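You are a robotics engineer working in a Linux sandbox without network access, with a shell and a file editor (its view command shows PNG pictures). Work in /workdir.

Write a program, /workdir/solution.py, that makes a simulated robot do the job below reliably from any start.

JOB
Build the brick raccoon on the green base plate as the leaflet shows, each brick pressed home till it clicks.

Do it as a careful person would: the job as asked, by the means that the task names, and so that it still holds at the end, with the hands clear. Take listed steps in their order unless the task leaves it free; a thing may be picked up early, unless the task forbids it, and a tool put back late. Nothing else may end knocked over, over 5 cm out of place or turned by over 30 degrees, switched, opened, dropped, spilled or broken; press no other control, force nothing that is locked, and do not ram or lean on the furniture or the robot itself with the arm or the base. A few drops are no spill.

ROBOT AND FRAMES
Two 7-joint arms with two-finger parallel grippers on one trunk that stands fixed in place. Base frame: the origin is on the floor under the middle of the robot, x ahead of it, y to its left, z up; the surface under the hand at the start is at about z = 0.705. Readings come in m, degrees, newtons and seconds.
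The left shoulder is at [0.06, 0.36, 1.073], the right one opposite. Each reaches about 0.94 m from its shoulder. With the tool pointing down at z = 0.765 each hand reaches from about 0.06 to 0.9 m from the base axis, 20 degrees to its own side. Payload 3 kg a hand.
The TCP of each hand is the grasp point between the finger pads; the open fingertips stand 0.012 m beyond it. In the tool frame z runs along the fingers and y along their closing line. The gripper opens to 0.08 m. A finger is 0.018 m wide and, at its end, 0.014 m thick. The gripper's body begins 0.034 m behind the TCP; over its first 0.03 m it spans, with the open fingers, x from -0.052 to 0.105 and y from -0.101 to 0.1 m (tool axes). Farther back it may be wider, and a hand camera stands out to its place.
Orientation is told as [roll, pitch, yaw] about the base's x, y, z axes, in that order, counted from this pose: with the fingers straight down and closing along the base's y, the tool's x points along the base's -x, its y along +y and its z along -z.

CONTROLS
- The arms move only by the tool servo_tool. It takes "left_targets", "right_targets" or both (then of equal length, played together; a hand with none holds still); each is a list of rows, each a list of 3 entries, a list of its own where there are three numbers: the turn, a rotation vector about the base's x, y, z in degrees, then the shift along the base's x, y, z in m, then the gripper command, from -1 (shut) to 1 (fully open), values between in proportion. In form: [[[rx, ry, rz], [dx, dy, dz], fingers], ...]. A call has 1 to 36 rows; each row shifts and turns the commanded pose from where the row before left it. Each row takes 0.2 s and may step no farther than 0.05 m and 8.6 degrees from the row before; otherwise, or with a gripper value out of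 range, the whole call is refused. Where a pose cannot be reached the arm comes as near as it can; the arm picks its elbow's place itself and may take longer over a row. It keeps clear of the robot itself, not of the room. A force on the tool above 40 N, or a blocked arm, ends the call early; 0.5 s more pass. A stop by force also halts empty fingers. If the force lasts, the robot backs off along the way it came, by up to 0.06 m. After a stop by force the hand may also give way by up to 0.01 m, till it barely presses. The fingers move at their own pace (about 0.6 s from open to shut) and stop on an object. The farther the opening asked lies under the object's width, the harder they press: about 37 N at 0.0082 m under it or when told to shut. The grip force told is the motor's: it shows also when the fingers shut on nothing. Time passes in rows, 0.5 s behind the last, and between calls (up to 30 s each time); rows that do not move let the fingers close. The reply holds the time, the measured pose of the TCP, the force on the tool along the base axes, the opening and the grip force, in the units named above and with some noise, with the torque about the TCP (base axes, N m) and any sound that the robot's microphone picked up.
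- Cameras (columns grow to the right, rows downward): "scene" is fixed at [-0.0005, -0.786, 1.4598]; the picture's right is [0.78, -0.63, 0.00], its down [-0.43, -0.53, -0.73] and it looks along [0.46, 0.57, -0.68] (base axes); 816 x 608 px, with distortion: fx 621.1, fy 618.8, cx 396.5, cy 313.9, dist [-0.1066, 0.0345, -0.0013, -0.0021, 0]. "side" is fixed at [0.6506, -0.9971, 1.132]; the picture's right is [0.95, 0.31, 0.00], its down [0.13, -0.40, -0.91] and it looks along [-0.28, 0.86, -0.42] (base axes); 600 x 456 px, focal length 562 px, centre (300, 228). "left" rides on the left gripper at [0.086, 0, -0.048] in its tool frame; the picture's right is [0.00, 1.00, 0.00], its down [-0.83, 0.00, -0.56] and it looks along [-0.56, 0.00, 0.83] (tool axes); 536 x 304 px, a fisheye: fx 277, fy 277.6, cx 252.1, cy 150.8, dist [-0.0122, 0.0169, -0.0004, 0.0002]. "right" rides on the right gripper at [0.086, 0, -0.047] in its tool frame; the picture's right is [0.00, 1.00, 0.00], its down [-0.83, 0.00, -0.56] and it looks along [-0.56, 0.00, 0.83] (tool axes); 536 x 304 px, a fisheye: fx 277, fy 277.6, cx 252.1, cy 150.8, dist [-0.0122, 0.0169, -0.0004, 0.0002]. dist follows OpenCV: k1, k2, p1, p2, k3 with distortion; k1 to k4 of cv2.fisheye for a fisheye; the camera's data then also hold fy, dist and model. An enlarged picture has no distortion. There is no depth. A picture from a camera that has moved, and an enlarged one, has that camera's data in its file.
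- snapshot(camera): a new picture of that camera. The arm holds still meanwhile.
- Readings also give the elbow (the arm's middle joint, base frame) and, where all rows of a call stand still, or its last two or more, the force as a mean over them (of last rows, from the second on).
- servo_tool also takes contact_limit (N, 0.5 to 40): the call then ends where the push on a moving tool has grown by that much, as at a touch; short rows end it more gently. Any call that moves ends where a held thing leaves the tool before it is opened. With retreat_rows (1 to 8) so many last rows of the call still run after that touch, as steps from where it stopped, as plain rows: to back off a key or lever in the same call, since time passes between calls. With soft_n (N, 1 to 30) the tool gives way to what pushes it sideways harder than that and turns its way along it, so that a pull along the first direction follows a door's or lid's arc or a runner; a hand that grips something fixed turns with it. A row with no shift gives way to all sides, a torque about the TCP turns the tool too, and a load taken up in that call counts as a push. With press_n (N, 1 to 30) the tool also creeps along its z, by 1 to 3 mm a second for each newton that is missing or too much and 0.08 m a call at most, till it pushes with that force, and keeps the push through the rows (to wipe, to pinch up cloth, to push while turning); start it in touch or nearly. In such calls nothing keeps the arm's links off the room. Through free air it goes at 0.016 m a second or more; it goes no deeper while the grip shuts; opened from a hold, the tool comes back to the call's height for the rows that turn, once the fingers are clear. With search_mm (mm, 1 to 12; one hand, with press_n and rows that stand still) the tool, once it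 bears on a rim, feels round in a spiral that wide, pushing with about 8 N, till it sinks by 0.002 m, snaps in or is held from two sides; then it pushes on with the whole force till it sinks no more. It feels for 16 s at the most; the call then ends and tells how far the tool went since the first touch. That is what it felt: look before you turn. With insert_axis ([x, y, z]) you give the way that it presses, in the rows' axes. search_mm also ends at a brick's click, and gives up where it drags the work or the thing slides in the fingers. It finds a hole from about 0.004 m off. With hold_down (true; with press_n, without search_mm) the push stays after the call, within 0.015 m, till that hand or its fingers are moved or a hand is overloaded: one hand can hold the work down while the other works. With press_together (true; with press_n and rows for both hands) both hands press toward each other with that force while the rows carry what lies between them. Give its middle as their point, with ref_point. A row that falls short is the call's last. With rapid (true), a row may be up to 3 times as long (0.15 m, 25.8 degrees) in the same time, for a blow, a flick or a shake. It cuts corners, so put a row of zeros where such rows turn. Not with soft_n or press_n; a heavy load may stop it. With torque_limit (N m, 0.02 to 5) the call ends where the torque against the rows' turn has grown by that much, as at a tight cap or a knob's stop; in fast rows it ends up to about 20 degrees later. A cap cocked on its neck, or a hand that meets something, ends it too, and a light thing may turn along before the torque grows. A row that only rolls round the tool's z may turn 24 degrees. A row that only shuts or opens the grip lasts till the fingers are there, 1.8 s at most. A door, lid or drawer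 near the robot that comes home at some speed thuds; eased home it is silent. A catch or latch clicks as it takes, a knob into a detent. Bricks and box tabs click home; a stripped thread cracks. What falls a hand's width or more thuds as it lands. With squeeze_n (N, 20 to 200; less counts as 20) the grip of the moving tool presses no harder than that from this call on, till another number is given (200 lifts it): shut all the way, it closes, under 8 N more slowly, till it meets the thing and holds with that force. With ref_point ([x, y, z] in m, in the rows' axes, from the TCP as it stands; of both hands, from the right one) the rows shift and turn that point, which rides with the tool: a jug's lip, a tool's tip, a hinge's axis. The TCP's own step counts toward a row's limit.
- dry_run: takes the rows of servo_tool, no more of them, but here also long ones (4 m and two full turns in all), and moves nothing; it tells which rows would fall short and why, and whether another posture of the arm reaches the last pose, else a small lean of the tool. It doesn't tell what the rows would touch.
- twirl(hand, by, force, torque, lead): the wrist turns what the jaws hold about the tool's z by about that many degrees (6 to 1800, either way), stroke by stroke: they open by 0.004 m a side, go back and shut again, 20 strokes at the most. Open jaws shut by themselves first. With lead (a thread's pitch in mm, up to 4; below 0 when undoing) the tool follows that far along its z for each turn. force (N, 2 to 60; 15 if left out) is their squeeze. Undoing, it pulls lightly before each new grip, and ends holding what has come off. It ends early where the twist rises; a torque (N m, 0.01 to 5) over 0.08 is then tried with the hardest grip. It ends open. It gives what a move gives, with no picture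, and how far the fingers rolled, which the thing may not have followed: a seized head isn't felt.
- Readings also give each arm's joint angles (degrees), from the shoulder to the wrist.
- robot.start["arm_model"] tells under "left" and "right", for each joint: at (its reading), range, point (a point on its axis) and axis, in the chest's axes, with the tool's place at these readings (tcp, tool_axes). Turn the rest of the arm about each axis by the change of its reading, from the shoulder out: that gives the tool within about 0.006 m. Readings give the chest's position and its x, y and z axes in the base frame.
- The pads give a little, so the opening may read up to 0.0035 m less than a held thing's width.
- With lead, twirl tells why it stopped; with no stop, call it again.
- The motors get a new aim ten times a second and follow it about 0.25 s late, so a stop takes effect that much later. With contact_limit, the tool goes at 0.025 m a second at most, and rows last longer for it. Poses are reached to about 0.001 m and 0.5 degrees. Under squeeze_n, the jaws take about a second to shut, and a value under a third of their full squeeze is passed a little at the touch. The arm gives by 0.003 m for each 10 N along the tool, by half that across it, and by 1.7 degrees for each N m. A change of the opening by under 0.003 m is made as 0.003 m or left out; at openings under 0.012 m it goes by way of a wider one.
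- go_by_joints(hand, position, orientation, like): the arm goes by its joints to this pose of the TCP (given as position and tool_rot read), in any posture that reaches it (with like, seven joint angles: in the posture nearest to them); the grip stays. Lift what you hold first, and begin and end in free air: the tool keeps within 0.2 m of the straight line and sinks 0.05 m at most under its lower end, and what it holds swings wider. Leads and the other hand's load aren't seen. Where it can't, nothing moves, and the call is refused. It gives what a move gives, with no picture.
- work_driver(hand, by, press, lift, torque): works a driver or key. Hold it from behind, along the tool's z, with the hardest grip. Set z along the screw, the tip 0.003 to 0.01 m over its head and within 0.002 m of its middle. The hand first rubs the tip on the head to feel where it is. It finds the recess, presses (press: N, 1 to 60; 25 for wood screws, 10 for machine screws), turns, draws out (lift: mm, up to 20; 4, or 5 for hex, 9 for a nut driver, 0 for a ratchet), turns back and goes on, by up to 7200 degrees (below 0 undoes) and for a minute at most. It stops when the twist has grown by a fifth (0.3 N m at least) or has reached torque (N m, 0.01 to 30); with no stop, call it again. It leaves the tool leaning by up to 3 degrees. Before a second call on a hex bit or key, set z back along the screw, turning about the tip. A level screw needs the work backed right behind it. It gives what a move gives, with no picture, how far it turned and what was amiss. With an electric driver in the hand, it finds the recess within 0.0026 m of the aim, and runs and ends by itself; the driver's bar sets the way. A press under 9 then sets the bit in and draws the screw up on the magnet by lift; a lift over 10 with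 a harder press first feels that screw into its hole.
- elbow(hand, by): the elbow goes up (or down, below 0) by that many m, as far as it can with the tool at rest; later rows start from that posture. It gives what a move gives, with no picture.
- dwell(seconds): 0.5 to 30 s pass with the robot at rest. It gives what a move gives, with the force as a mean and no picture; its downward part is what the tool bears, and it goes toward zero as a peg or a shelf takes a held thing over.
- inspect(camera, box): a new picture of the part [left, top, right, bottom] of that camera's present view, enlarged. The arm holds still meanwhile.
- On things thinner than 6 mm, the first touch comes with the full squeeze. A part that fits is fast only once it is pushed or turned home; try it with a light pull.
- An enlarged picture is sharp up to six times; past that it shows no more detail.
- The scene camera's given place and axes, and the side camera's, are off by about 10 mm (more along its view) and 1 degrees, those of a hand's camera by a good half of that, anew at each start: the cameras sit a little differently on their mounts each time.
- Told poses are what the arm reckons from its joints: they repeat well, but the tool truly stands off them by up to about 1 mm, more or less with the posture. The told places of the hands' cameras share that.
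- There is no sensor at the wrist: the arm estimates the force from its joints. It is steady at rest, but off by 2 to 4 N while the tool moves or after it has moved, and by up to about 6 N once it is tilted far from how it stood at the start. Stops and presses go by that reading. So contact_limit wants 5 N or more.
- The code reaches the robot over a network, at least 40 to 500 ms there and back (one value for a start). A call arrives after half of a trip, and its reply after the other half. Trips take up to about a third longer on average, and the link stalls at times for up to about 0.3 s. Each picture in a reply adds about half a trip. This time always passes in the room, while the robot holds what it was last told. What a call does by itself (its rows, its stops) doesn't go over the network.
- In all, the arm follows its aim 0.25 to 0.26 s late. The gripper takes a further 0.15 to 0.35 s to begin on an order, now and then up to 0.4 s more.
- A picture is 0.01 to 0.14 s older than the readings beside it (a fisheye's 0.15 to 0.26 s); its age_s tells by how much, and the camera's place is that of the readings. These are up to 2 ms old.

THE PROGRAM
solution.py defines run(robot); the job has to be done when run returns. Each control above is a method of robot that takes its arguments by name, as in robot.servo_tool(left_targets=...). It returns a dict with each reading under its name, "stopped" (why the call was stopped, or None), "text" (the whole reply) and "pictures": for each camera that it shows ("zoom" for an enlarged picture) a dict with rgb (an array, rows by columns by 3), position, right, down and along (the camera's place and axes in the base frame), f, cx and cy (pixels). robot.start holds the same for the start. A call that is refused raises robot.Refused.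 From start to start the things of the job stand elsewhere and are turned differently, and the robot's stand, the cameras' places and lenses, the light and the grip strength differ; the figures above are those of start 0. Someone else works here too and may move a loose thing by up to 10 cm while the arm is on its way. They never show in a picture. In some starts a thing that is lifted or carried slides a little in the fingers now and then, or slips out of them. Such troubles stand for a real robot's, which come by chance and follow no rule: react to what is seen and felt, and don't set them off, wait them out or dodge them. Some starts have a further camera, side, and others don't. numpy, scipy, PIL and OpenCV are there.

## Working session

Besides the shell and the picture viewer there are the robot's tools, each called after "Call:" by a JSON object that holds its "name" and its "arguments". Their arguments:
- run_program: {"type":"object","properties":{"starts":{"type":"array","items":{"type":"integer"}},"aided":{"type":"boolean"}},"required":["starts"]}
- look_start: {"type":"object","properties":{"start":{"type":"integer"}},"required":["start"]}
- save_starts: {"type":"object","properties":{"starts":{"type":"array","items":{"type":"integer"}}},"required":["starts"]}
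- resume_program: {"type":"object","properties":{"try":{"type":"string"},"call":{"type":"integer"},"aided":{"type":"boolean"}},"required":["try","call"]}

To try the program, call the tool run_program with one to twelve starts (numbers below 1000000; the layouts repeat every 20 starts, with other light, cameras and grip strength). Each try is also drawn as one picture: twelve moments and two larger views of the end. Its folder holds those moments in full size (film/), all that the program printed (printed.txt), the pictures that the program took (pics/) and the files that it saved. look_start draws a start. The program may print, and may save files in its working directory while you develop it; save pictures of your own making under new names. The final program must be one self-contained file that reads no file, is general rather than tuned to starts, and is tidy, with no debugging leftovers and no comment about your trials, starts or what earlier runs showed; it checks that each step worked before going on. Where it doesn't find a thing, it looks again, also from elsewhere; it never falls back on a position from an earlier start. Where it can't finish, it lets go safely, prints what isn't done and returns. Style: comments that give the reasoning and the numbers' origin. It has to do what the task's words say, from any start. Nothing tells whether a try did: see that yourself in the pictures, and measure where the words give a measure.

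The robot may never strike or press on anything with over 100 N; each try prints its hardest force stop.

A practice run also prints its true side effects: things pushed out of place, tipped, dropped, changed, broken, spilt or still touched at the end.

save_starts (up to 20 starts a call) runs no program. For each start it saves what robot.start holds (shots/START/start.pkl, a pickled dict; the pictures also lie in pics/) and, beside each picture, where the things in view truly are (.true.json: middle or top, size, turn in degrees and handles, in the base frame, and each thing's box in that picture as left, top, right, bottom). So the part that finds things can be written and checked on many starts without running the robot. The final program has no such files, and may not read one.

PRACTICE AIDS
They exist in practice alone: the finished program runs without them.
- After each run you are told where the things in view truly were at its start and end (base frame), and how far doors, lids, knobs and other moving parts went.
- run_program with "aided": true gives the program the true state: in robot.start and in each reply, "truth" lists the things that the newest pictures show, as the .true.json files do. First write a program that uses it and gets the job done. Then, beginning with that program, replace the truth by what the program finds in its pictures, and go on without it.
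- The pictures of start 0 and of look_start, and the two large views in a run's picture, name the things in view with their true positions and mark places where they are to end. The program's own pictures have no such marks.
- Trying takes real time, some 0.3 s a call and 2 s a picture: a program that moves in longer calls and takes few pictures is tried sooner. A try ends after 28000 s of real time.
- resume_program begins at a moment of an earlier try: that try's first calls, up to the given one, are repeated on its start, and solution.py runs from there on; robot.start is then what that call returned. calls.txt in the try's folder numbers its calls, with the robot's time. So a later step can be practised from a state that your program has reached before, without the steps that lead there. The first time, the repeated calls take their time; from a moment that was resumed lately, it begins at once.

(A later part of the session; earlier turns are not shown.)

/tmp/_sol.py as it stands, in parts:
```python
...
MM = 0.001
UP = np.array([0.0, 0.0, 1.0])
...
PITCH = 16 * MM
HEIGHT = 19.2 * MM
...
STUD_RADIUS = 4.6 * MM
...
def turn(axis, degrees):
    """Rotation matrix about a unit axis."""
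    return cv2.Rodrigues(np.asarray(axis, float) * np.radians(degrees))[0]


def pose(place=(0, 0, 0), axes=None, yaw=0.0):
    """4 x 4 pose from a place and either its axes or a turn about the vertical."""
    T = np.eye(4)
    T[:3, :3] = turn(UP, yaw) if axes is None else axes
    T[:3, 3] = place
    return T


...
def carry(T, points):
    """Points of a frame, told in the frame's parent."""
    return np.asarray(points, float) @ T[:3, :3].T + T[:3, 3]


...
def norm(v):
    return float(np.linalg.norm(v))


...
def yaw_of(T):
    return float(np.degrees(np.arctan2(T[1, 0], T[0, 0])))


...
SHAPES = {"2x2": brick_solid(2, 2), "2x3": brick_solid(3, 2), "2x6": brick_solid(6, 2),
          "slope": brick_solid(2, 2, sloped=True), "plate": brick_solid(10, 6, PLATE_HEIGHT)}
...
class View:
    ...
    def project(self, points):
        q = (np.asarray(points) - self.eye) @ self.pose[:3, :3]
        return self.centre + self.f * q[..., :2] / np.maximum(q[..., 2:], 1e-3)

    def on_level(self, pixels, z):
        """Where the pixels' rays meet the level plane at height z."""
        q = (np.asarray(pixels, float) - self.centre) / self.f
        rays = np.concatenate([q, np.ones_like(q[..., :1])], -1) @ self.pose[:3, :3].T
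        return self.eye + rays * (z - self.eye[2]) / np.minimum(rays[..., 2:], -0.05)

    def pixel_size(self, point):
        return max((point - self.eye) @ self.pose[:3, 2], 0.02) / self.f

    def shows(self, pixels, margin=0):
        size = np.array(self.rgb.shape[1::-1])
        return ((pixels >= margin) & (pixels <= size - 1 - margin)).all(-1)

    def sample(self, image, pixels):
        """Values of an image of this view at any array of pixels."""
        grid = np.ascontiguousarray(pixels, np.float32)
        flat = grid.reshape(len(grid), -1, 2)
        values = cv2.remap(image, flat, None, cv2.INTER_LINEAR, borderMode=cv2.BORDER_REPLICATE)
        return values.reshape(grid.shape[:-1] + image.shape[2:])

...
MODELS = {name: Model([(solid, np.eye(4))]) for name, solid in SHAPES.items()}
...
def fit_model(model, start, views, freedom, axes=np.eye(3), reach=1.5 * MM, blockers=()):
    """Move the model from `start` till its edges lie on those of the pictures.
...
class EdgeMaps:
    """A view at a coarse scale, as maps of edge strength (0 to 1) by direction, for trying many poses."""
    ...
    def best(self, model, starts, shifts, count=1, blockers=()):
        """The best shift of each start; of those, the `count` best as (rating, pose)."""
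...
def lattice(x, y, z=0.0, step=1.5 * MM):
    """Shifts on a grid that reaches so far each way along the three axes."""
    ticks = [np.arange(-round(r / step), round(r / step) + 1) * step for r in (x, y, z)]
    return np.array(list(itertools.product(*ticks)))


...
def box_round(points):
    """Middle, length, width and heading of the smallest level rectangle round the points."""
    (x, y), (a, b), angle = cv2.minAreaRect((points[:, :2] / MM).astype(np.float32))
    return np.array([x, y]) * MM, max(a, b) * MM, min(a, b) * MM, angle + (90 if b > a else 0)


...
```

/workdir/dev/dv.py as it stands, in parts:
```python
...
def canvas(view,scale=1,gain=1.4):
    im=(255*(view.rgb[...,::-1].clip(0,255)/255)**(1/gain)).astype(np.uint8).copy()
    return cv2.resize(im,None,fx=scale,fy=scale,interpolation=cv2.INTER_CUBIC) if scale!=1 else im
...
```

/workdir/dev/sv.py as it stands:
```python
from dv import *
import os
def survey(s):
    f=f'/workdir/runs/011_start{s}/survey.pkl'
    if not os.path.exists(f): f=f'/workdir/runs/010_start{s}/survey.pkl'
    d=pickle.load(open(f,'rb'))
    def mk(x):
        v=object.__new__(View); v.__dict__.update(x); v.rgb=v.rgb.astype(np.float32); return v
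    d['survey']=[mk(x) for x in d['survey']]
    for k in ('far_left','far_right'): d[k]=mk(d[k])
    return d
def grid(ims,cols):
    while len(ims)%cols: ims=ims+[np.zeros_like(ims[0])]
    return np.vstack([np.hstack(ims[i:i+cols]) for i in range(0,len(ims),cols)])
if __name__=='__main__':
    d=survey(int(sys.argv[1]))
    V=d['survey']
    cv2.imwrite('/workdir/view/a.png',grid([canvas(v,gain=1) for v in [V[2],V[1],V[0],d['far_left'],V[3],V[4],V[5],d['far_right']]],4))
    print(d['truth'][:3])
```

View /workdir/view/a.png

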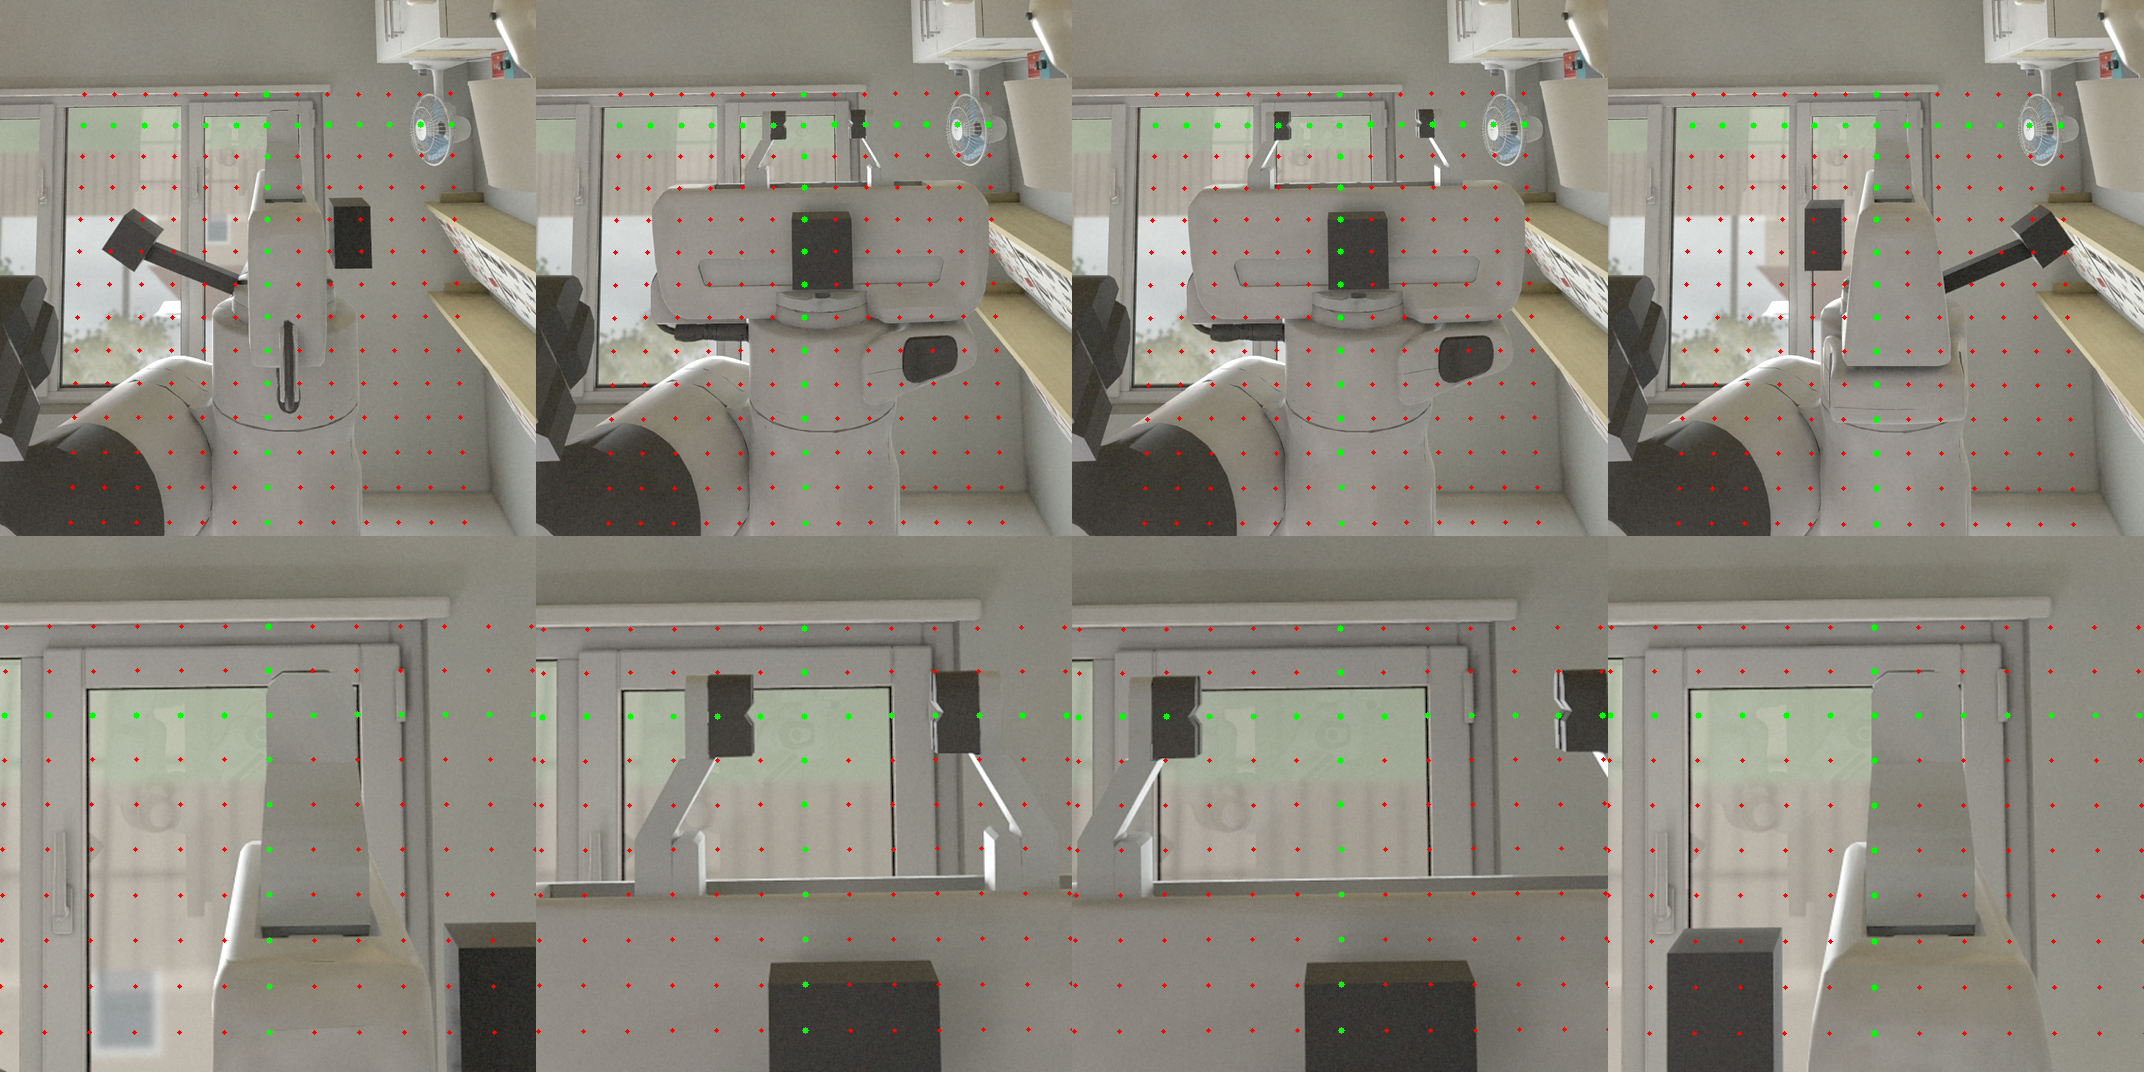

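```bash
cd /workdir && cat > src/24_bricks.py <<'EOF'


# How many quarter turns about the vertical look different, for each shape.
QUARTERS = {"2x2": 1, "2x3": 2, "2x6": 2, "slope": 4}
# Brightness against the wood beside them: black reads about 0.23, grey 0.69 and white 1.13.
SHADES = {"black": 0.23, "grey": 0.69, "white": 1.13}


class Colours:
    """A view's pixels sorted into bare wood, plate green and the neutral tones of the bricks.

    All is judged against the wood in the same picture, which takes out the camera's cast and exposure.
    """

    def __init__(self, view):
        self.view = view
        r, g, b = cv2.GaussianBlur(view.rgb, (0, 0), 1.2).transpose(2, 0, 1) + 4
        warm, tint = np.log(r / b), np.log(g / np.sqrt(r * b))
        self.green = (g > 1.35 * r) & (g > 1.2 * b)
        # Wood is 0.35 to 0.75 warm and 0.1 to 0.2 tinted; a neutral brick is about 0.5 less warm than it.
        likely = (warm > 0.3) & (warm < 0.9) & (tint > 0.03) & (tint < 0.3) & (g > 30)
        cooler = warm - (np.median(warm[likely]) if likely.any() else 0.55)
        wood = (np.abs(cooler) < 0.24) & (tint > 0) & (tint < 0.32)
        self.brightness = g
        self.level = self.spread(g, wood & (g > 0.6 * self.spread(g, wood)))
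        dark = g < 0.4 * self.level
        self.wood = wood & ~dark
        self.neutral = ((cooler < -0.24) & (cooler > -0.85) | dark) & (np.abs(tint - 0.05) < 0.17) & ~self.green

    @staticmethod
    def spread(image, known):
        """The image's mean over the known pixels round about, within some tenth of the picture."""
        small = [cv2.resize(a.astype(np.float32), (32, 32), interpolation=cv2.INTER_AREA) for a in (image * known, known)]
        total, share = (cv2.GaussianBlur(a, (0, 0), 2.5) + 0.01 * a.mean() + 1e-6 for a in small)
        return cv2.resize(total / share, image.shape[::-1])

    def at(self, image, points):
        """An image's values at the pixels of these points."""
        return self.view.sample(image.astype(np.float32), self.view.project(points)[:, None])[:, 0]

    def shade(self, shape, T):
        """Brightness of a brick against the wood, on the face that looks up; a slope's roof may glare, so not there."""
        solid = SHAPES[shape]
        if T[2, 2] < 0.9:
            inside = silhouette(self.view, solid, T, -2 * MM)
            return float(np.median((self.brightness / self.level)[inside])) if inside.any() else SHADES["grey"]
        top = lattice(solid.high[0] - 2 * MM, solid.high[1] - 2 * MM, step=2 * MM) + HEIGHT * UP
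        apart = np.linalg.norm(top[:, None, :2] - solid.studs[None, :, :2], axis=2).min(1)
        top = carry(T, top[(apart > STUD_RADIUS + MM) & (apart < 0.7 * PITCH) & (top[:, 0] < solid.studs[:, 0].max() + 7 * MM)])
        return float(np.median(self.at(self.brightness, top) / self.at(self.level, top)))


def silhouette(view, solid, T, margin=0.0):
    """Mask of the pixels that a solid covers, grown by the margin."""
    points = carry(T, solid.hull)
    mask = np.zeros(view.rgb.shape[:2], np.uint8)
    cv2.fillConvexPoly(mask, cv2.convexHull(view.project(points).clip(-9000, 9000).round().astype(np.int32)), 1)
    reach = int(round(abs(margin) / view.pixel_size(points.mean(0))))
    disc = cv2.getStructuringElement(cv2.MORPH_ELLIPSE, (2 * reach + 1,) * 2)
    return (cv2.dilate if margin > 0 else cv2.erode)(mask, disc) > 0


class Brick:
    """A loose brick as seen: `grain` is the size of a pixel on it in the best picture, `shades` its brightness in each."""

    def __init__(self, shape, T, quality, grain, shades):
        self.shape, self.pose, self.quality, self.grain, self.shades = shape, T, quality, grain, shades
        self.solid = SHAPES[shape]

    @property
    def middle(self):
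        return carry(self.pose, self.solid.middle)

    @property
    def upright(self):
        return self.pose[2, 2] > 0.97

    @property
    def colour(self):
        shade = np.median(self.shades)
        return min(SHADES, key=lambda name: abs(np.sqrt(shade) - np.sqrt(SHADES[name])))


def guess_bricks(maps, seed, floor_at, span, blockers):
    """The likeliest shapes and poses of an upright brick that covers the seed and is at most `span` across."""
    guesses = []
    for shape, quarters in QUARTERS.items():
        half = SHAPES[shape].high
        if 2 * half[0] > span + 10 * MM and shape != "2x2":
            continue
        step = 3 if shape == "2x6" else 6       # so that no corner is more than 1.3 mm off the nearest try
        shifts = lattice(half[0] - 4 * MM, half[1] - 4 * MM)
        found = []
        for yaw in range(0, 90 * quarters, step):
            start = pose(np.append(seed[:2], floor_at(seed)), yaw=yaw)
            found += maps.best(MODELS[shape], [start], shifts @ start[:3, :3].T, 1, blockers)
        guesses += [(rating, shape, T) for rating, T in sorted(found, key=lambda item: -item[0])[:quarters + 1]]
    top = max(rating for rating, _, _ in guesses)
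    return [(shape, T) for rating, shape, T in guesses if rating > top - 0.12]


def weigh(colours, shape, start, blockers):
    """Fit a guess. Returns the evidence for it and the brick, or None if the picture doesn't bear it out.

    The evidence is a sum over the edge points, so a long brick wins over a short one that matches one end of it.
    """
    view = colours.view
    fit = fit_model(MODELS[shape], start, [view], [3 * MM, 3 * MM, 0.7 * MM, 0.3, 0.3, 4], reach=2 * MM, blockers=blockers)
    inside = silhouette(view, SHAPES[shape], fit.pose, -1.5 * MM)
    if len(fit.support) < 30 or not inside.any():
        return None
    filled = 1 - colours.wood[inside].mean()
    if fit.quality < 0.5 or filled < 0.75:
        return None
    grain = view.pixel_size(fit.pose[:3, 3])
    brick = Brick(shape, fit.pose, fit.quality, grain, [colours.shade(shape, fit.pose)])
    return (fit.support - 0.5).sum() * filled ** 2, brick


def find_bricks(colours, floor_at, wanted, blockers=()):
    """The upright bricks in a view, and the middles of brick-coloured patches that aren't any.

    floor_at gives the height of what lies under a point, and wanted tells where bricks can be at all.
    """
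    view = colours.view
    size = view.pixel_size(view.on_level(np.array(view.rgb.shape[:2]) / 2, floor_at(view.eye)))
    left = colours.neutral.astype(np.uint8)
    left = cv2.morphologyEx(left, cv2.MORPH_CLOSE, np.ones((int(3 * MM / size) | 1,) * 2))
    for solid, T in blockers:
        left[silhouette(view, solid, T, 2 * MM)] = 0
    pixels = np.stack(np.meshgrid(*(np.arange(n) for n in left.shape[::-1])), -1)
    left[~wanted(view.on_level(pixels, floor_at(view.eye) + HEIGHT))] = 0
    bricks, patches, blockers, maps = [], [], list(blockers), None
    for _ in range(40):
        depth = cv2.distanceTransform(np.pad(left, 1), cv2.DIST_L2, 3)[1:-1, 1:-1]
        row, column = np.unravel_index(depth.argmax(), depth.shape)
        seed = view.on_level([column, row], floor_at(view.eye) + 0.7 * HEIGHT)
        if depth.max() * view.pixel_size(seed) < 6 * MM:
            break
        maps = maps or EdgeMaps(view, seed)
        patch = cv2.connectedComponents(left)[1]
        span = box_round(view.on_level(pixels[patch == patch[row, column]], seed[2]))[1]
        guesses = guess_bricks(maps, seed, floor_at, span, blockers)
        guesses = [(shape, pose((T[0, 3], T[1, 3], floor_at(T[:3, 3])), T[:3, :3])) for shape, T in guesses]
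        weighed = [w for w in (weigh(colours, shape, T, blockers) for shape, T in guesses) if w]
        cv2.circle(left, (int(column), int(row)), int(depth.max() + 2), 0, -1)
        if weighed:
            brick = max(weighed, key=lambda w: w[0])[1]
            bricks.append(brick)
            blockers.append((brick.solid, brick.pose))
            left[silhouette(view, brick.solid, brick.pose, 2 * MM)] = 0
        else:
            patches.append(seed)
    return bricks, patches
EOF
cat > src/26_table.py <<'EOF'


# The trays, measured in pictures from above and by touch.
TRAY_HALF = np.array([134 * MM, 150 * MM])
TRAY_FLOOR = 5 * MM
RIM_HEIGHT = 14 * MM
RIM_WIDTH = 6 * MM


def level_grid(middle, half, step, z):
    """Points of a level grid as an array of x by y by 3."""
    x, y = (middle[k] + np.arange(-round(half[k] / step), round(half[k] / step) + 1) * step for k in (0, 1))
    return np.stack(np.broadcast_arrays(x[:, None], y[None, :], z), -1)


def find_trays(views, middle, table):
    """Poses of the trays within 0.8 m of the middle, found by their rims: bright lines between two shadows."""
    step, side = 1.5 * MM, 3
    grid = level_grid(middle, (0.36, 0.8), step, table + RIM_HEIGHT - 2 * MM)
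    layers = []
    for colours in views:
        pixels = colours.view.project(grid)
        wood = colours.view.sample(colours.wood.astype(np.float32), pixels) > 0.5
        light = cv2.GaussianBlur(np.log(colours.view.sample(colours.brightness, pixels)), (0, 0), 0.7)
        layers.append((light, wood & colours.view.shows(pixels, 8)))
    seen = np.maximum(sum(wood.astype(np.float32) for _, wood in layers), 1)
    ridges = []
    for axis in (0, 1):
        ridge = sum(wood * (light - np.maximum(np.roll(light, side, axis), np.roll(light, -side, axis))).clip(-0.05, 0.15)
                    for light, wood in layers)
        ridges.append((ridge / seen).astype(np.float32))
    centre = tuple((np.array(grid.shape[1::-1]) - 1) / 2)
    found = []
    for quarter, yaw in itertools.product((0, 1), np.arange(-45, 45, 0.75)):
        half = np.round((TRAY_HALF[::1 - 2 * quarter] - RIM_WIDTH / 2) / step).astype(int)
        warp = cv2.getRotationMatrix2D(centre, -yaw, 1)
        sides = []
        for axis, ridge in enumerate(ridges):
            box = (2 * half[1], 1) if axis == 0 else (1, 2 * half[0])
            line = cv2.blur(cv2.warpAffine(ridge, warp, grid.shape[1::-1]), box)
            sides += [np.roll(line, sign * half[axis], axis) for sign in (1, -1)]
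        score = np.mean(sides, 0) + np.min(sides, 0)
        for part in (slice(0, int(centre[0])), slice(int(centre[0]), None)):
            row, column = np.unravel_index(score[:, part].argmax(), score[:, part].shape)
            offset = np.array([row - centre[1], column + part.start - centre[0], 0]) * step
            place = np.append(middle[:2], table) + turn(UP, yaw) @ offset
            found.append((score[:, part].max(), pose(place, yaw=yaw + 90 * quarter)))
    trays = []
    for score, T in sorted(found, key=lambda item: -item[0]):
        if score > 0.03 and all(norm(T[:3, 3] - other[:3, 3]) > 2 * TRAY_HALF[0] for other in trays):
            trays.append(T)
            print("tray", T[:3, 3].round(4), round(yaw_of(T), 1), round(score, 3))
    return trays
EOF
cd dev && cat > t7.py <<'EOF'
from t5 import *
ims=[]
for s in range(20):
    d=survey(s); P=d['cal']['left'][1][:3,3]; t=time.time()
    C=[Colours(v) for v in d['survey']]
    print(s); trays=find_trays(C,P+[-0.05,0,0],P[2])
    d['trays']=trays; pickle.dump(trays,open(f'/tmp/trays{s}.pkl','wb'))
    if s in (0,7):
        for c in C:
            im=canvas(c.view,gain=1); im[c.neutral]=im[c.neutral]*0.5+[0,0,120]; im[~c.neutral&~c.wood]=[255,0,0]
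            for T in trays:
                q=c.view.project(carry(T,[(a*TRAY_HALF[0],b*TRAY_HALF[1],0.012) for a,b in((1,1),(1,-1),(-1,-1),(-1,1))]))
                cv2.polylines(im,[q.round().astype(np.int32)],True,(0,255,255),1)
            ims.append(im)
print(time.time()-t)
cv2.imwrite('/workdir/view/a.png',grid(ims,4))
EOF
python t7.py | tr '\n' ' ' | fold -w 200
```

```text
0 tray [ 0.5035 -0.3593  0.7051] 90.0 0.051 tray [ 0.478  -0.6368  0.7051] 0.0 0.043 tray [0.58   0.2362 0.7051] 0.0 0.035 1 tray [0.581  0.2713 0.7044] 90.0 0.04 tray [ 0.5735 -0.2912  0.7044] 0.0 0.
04 tray [ 0.58   -0.587   0.7044] 0.8 0.039 2 tray [0.5582 0.2712 0.7043] 90.0 0.06 tray [ 0.5537 -0.3093  0.7043] 90.0 0.043 tray [ 0.5297 -0.5868  0.7043] 0.0 0.041 tray [0.2807 0.2952 0.7043] 0.0 0
.032 3 tray [0.6578 0.3057 0.7047] 90.0 0.047 tray [ 0.6293 -0.5913  0.7047] 0.0 0.034 tray [ 0.6044 -0.3133  0.7047] 89.2 0.03 4 tray [0.6738 0.2563 0.7051] 90.0 0.059 tray [ 0.6528 -0.3092  0.7051] 
90.0 0.053 tray [ 0.6288 -0.5867  0.7051] 0.0 0.043 5 tray [ 0.4782 -0.6346  0.705 ] 0.0 0.037 tray [ 0.5022 -0.3571  0.705 ] 90.0 0.036 tray [0.5067 0.2579 0.705 ] 90.0 0.034 6 tray [0.5077 0.2703 0.
705 ] 90.0 0.047 tray [ 0.4792 -0.5862  0.705 ] 0.0 0.036 tray [ 0.4762 -0.3087  0.705 ] 90.0 0.031 7 tray [ 0.5782 -0.489   0.7052] 0.0 0.046 tray [ 0.6022 -0.2115  0.7052] 90.0 0.04 tray [0.6187 0.3
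87  0.7052] 0.0 0.039 8 tray [0.5091 0.3213 0.7052] 90.0 0.052 tray [ 0.5031 -0.2592  0.7052] 90.0 0.045 tray [ 0.4806 -0.5367  0.7052] 0.0 0.041 9 tray [ 0.7037 -0.2586  0.7054] 90.0 0.049 tray [0.70
97 0.3219 0.7054] 90.0 0.047 tray [ 0.6812 -0.5361  0.7054] 0.0 0.04 10 tray [0.6076 0.2711 0.7049] 90.0 0.053 tray [ 0.5791 -0.5869  0.7049] 0.0 0.046 tray [ 0.6031 -0.3094  0.7049] 90.0 0.042 tray [
0.3301 0.2876 0.7049] 0.0 0.034 11 tray [0.658  0.2704 0.705 ] 90.0 0.044 tray [ 0.6295 -0.5861  0.705 ] 0.0 0.044 12 tray [0.608  0.3556 0.705 ] 90.0 0.046 tray [ 0.5795 -0.5369  0.705 ] 0.0 0.044 13
 tray [ 0.6032 -0.3584  0.7052] 90.0 0.043 tray [ 0.5792 -0.6374  0.7052] 0.0 0.04 tray [0.6107 0.2386 0.7052] 0.0 0.039 14 tray [0.7074 0.2194 0.7044] 90.0 0.052 tray [ 0.6789 -0.6386  0.7044] 0.0 0.
045 tray [ 0.6759 -0.3596  0.7044] 90.0 0.033 15 tray [0.5076 0.355  0.7052] 90.0 0.046 tray [ 0.4776 -0.536   0.7052] 0.0 0.043 tray [ 0.5016 -0.2585  0.7052] 90.0 0.041 16 tray [ 0.7031 -0.2089  0.7
047] 90.0 0.056 tray [0.7076 0.3716 0.7047] 90.0 0.053 tray [ 0.6806 -0.4864  0.7047] 0.0 0.045 17 tray [ 0.5534 -0.3083  0.7058] 90.0 0.045 tray [0.5414 0.2887 0.7058] 0.0 0.041 tray [ 0.5294 -0.5858
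  0.7058] 0.0 0.038 18 tray [0.6407 0.2383 0.7051] 0.0 0.052 tray [ 0.6362 -0.3407  0.7051] 0.0 0.049 tray [ 0.6302 -0.6364  0.7051] 0.8 0.038 19 tray [ 0.628  -0.5877  0.705 ] 0.0 0.043 tray [0.658  
0.2718 0.705 ] 90.0 0.039 tray [ 0.652  -0.3102  0.705 ] 90.0 0.038 3.5440514087677 
```

View /workdir/view/a.png

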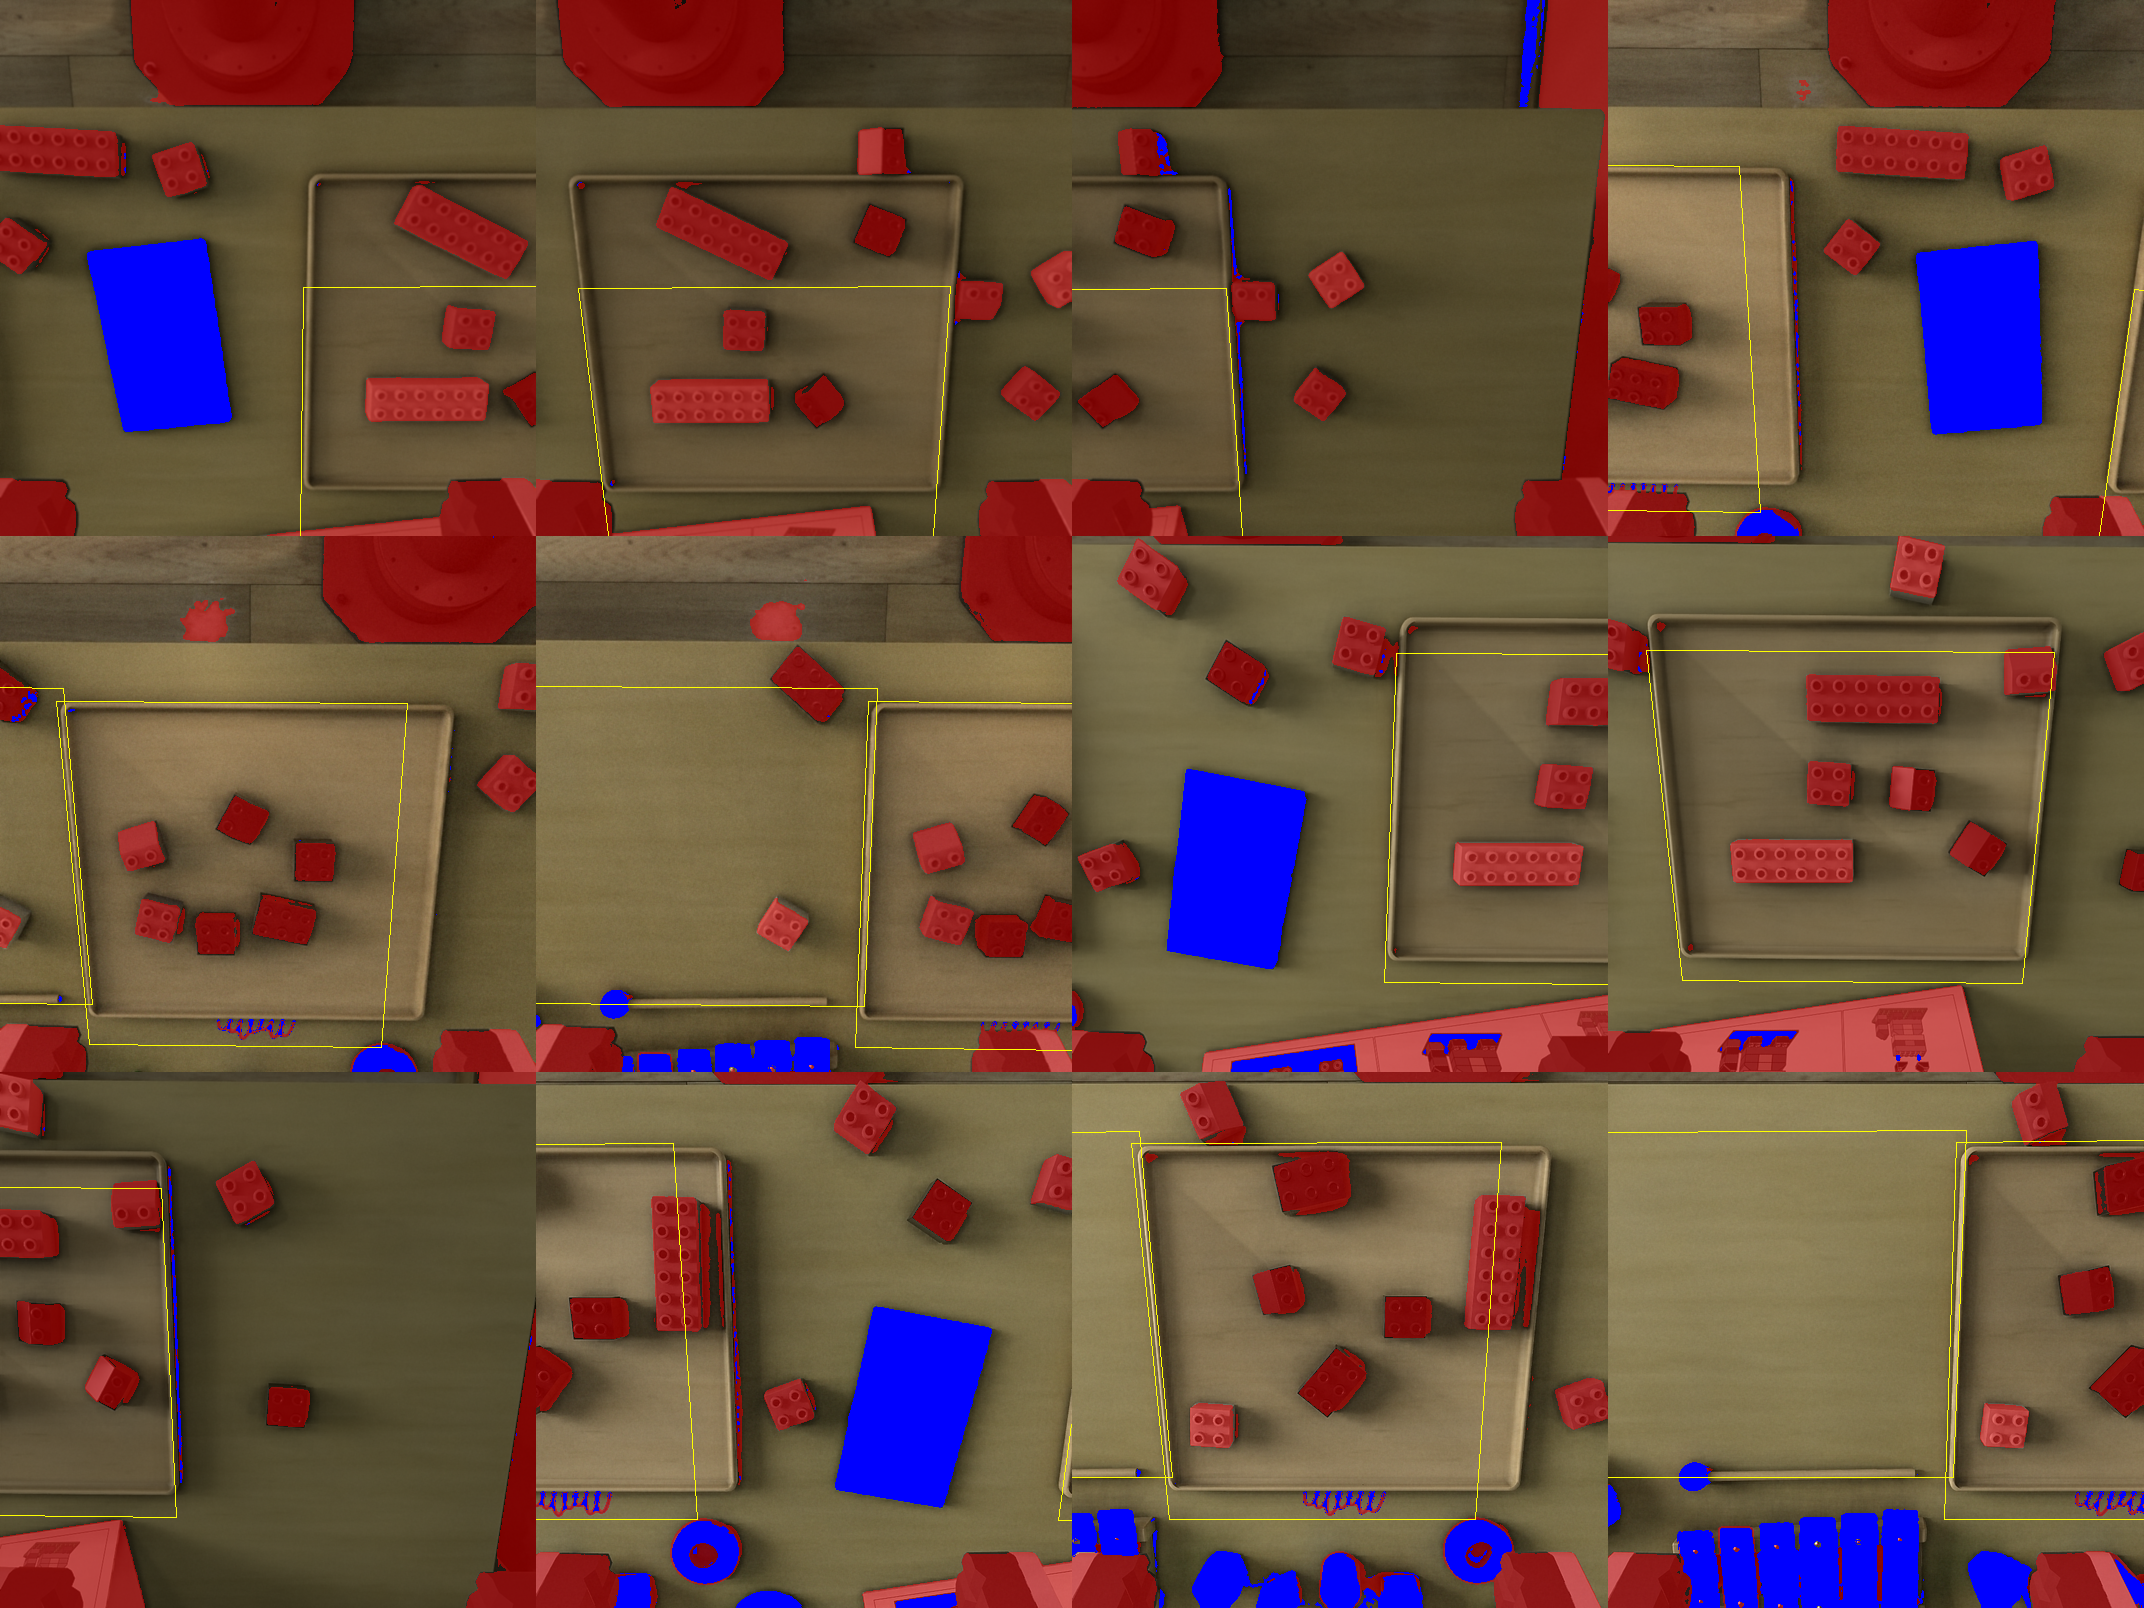

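```bash
cd /workdir/dev && cat > t8.py <<'EOF'
from t5 import *
ims=[]
for s in (0,7,12,3):
    d=survey(s); P=d['cal']['left'][1][:3,3]
    C=[Colours(v) for v in d['survey']]
    step=1.5*MM
    grid_=level_grid(P+[-0.05,0,0],(0.26,0.6),step,P[2]+0.012)
    acc=[0,0];n=0
    for c in C:
        px=c.view.project(grid_); wood=(c.view.sample(c.wood.astype(np.float32),px)>0.5)&c.view.shows(px,8)
        light=cv2.GaussianBlur(np.log(c.view.sample(c.brightness,px)),(0,0),0.7); n=n+wood
        for ax in (0,1): acc[ax]=acc[ax]+wood*(light-0.5*(np.roll(light,3,ax)+np.roll(light,-3,ax))).clip(-0.1,0.2)
    r=[a/np.maximum(n,1) for a in acc]
    ims.append(np.hstack([(128+600*x).clip(0,255).astype(np.uint8) for x in r]))
    from scipy.signal import find_peaks
    p=r[1][120:240].mean(0); k=find_peaks(p,height=0.04)[0]; print(s,'y',grid_[0,k,1],p[k])
    for sl in (slice(140,260),slice(540,660)):
        p=r[0][:,sl].mean(1); k=find_peaks(p,height=0.04)[0]; print('x',grid_[k,0,0],p[k])
cv2.imwrite('/workdir/view/a.png',np.vstack(ims))
EOF
python t8.py
```

```text
0 y [-0.6308 -0.4898 -0.4763 -0.3113 -0.1928 -0.1808  0.0907  0.1027  0.3862  0.3982] [0.1149 0.2    0.0459 0.041  0.2    0.1257 0.1991 0.0753 0.1994 0.0923]
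x [0.268  0.3145 0.3565 0.3655 0.457  0.505  0.565  0.6235 0.6325] [0.0758 0.174  0.2    0.1104 0.045  0.07   0.0505 0.1902 0.0622]
x [0.304  0.3145 0.361  0.3715 0.517  0.6175 0.628  0.64  ] [0.0401 0.1738 0.1909 0.1296 0.0449 0.0401 0.1976 0.0496]
7 y [-0.4905 -0.342  -0.2205 -0.0435 -0.033   0.24    0.2535  0.537   0.549 ] [0.1269 0.2    0.0454 0.2    0.1126 0.2    0.0663 0.2    0.1172]
x [0.4177 0.4552 0.4672 0.5047 0.5362 0.5602 0.5977 0.7222 0.7327 0.7822] [0.1725 0.2    0.0861 0.0443 0.0472 0.0569 0.0772 0.1998 0.0773 0.0546]
x [0.4192 0.4612 0.4732 0.5662 0.6052 0.7297 0.7387] [0.1118 0.2    0.1459 0.042  0.0524 0.1979 0.0552]
12 y [-0.5219 -0.3884 -0.2789 -0.2399 -0.2339 -0.1724 -0.1679 -0.0914 -0.0809  0.1906  0.2041  0.4876  0.4996] [0.1404 0.2    0.0428 0.0581 0.0425 0.0463 0.0551 0.2    0.0909 0.2    0.0465 0.2    0.1138]
x [0.4145 0.455  0.4655 0.5555 0.5945 0.6215 0.659  0.7055 0.722  0.7325] [0.1164 0.2    0.1176 0.0994 0.0864 0.0732 0.0734 0.0417 0.1994 0.065 ]
x [0.416  0.452  0.461  0.4715 0.506  0.509  0.563  0.6035 0.728  0.7385] [0.0605 0.0463 0.2    0.1365 0.0405 0.0449 0.0411 0.0639 0.2    0.057 ]
3 y [-0.6123 -0.4443 -0.4323 -0.2748 -0.1473 -0.1368 -0.1338  0.1302  0.1407  0.1527  0.4377  0.4482] [0.1325 0.1999 0.042  0.0589 0.1963 0.0819 0.0694 0.0475 0.2    0.0686 0.2    0.0824]
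x [0.4673 0.4838 0.4943 0.5738 0.5813 0.6203 0.6413 0.6818 0.7508 0.7613] [0.0412 0.1967 0.1175 0.0467 0.0562 0.042  0.0692 0.0607 0.1931 0.0703]
x [0.4658 0.5108 0.5213 0.6143 0.6548 0.7193 0.7778 0.7883] [0.0761 0.2    0.1422 0.0448 0.0543 0.0499 0.1988 0.055 ]
```

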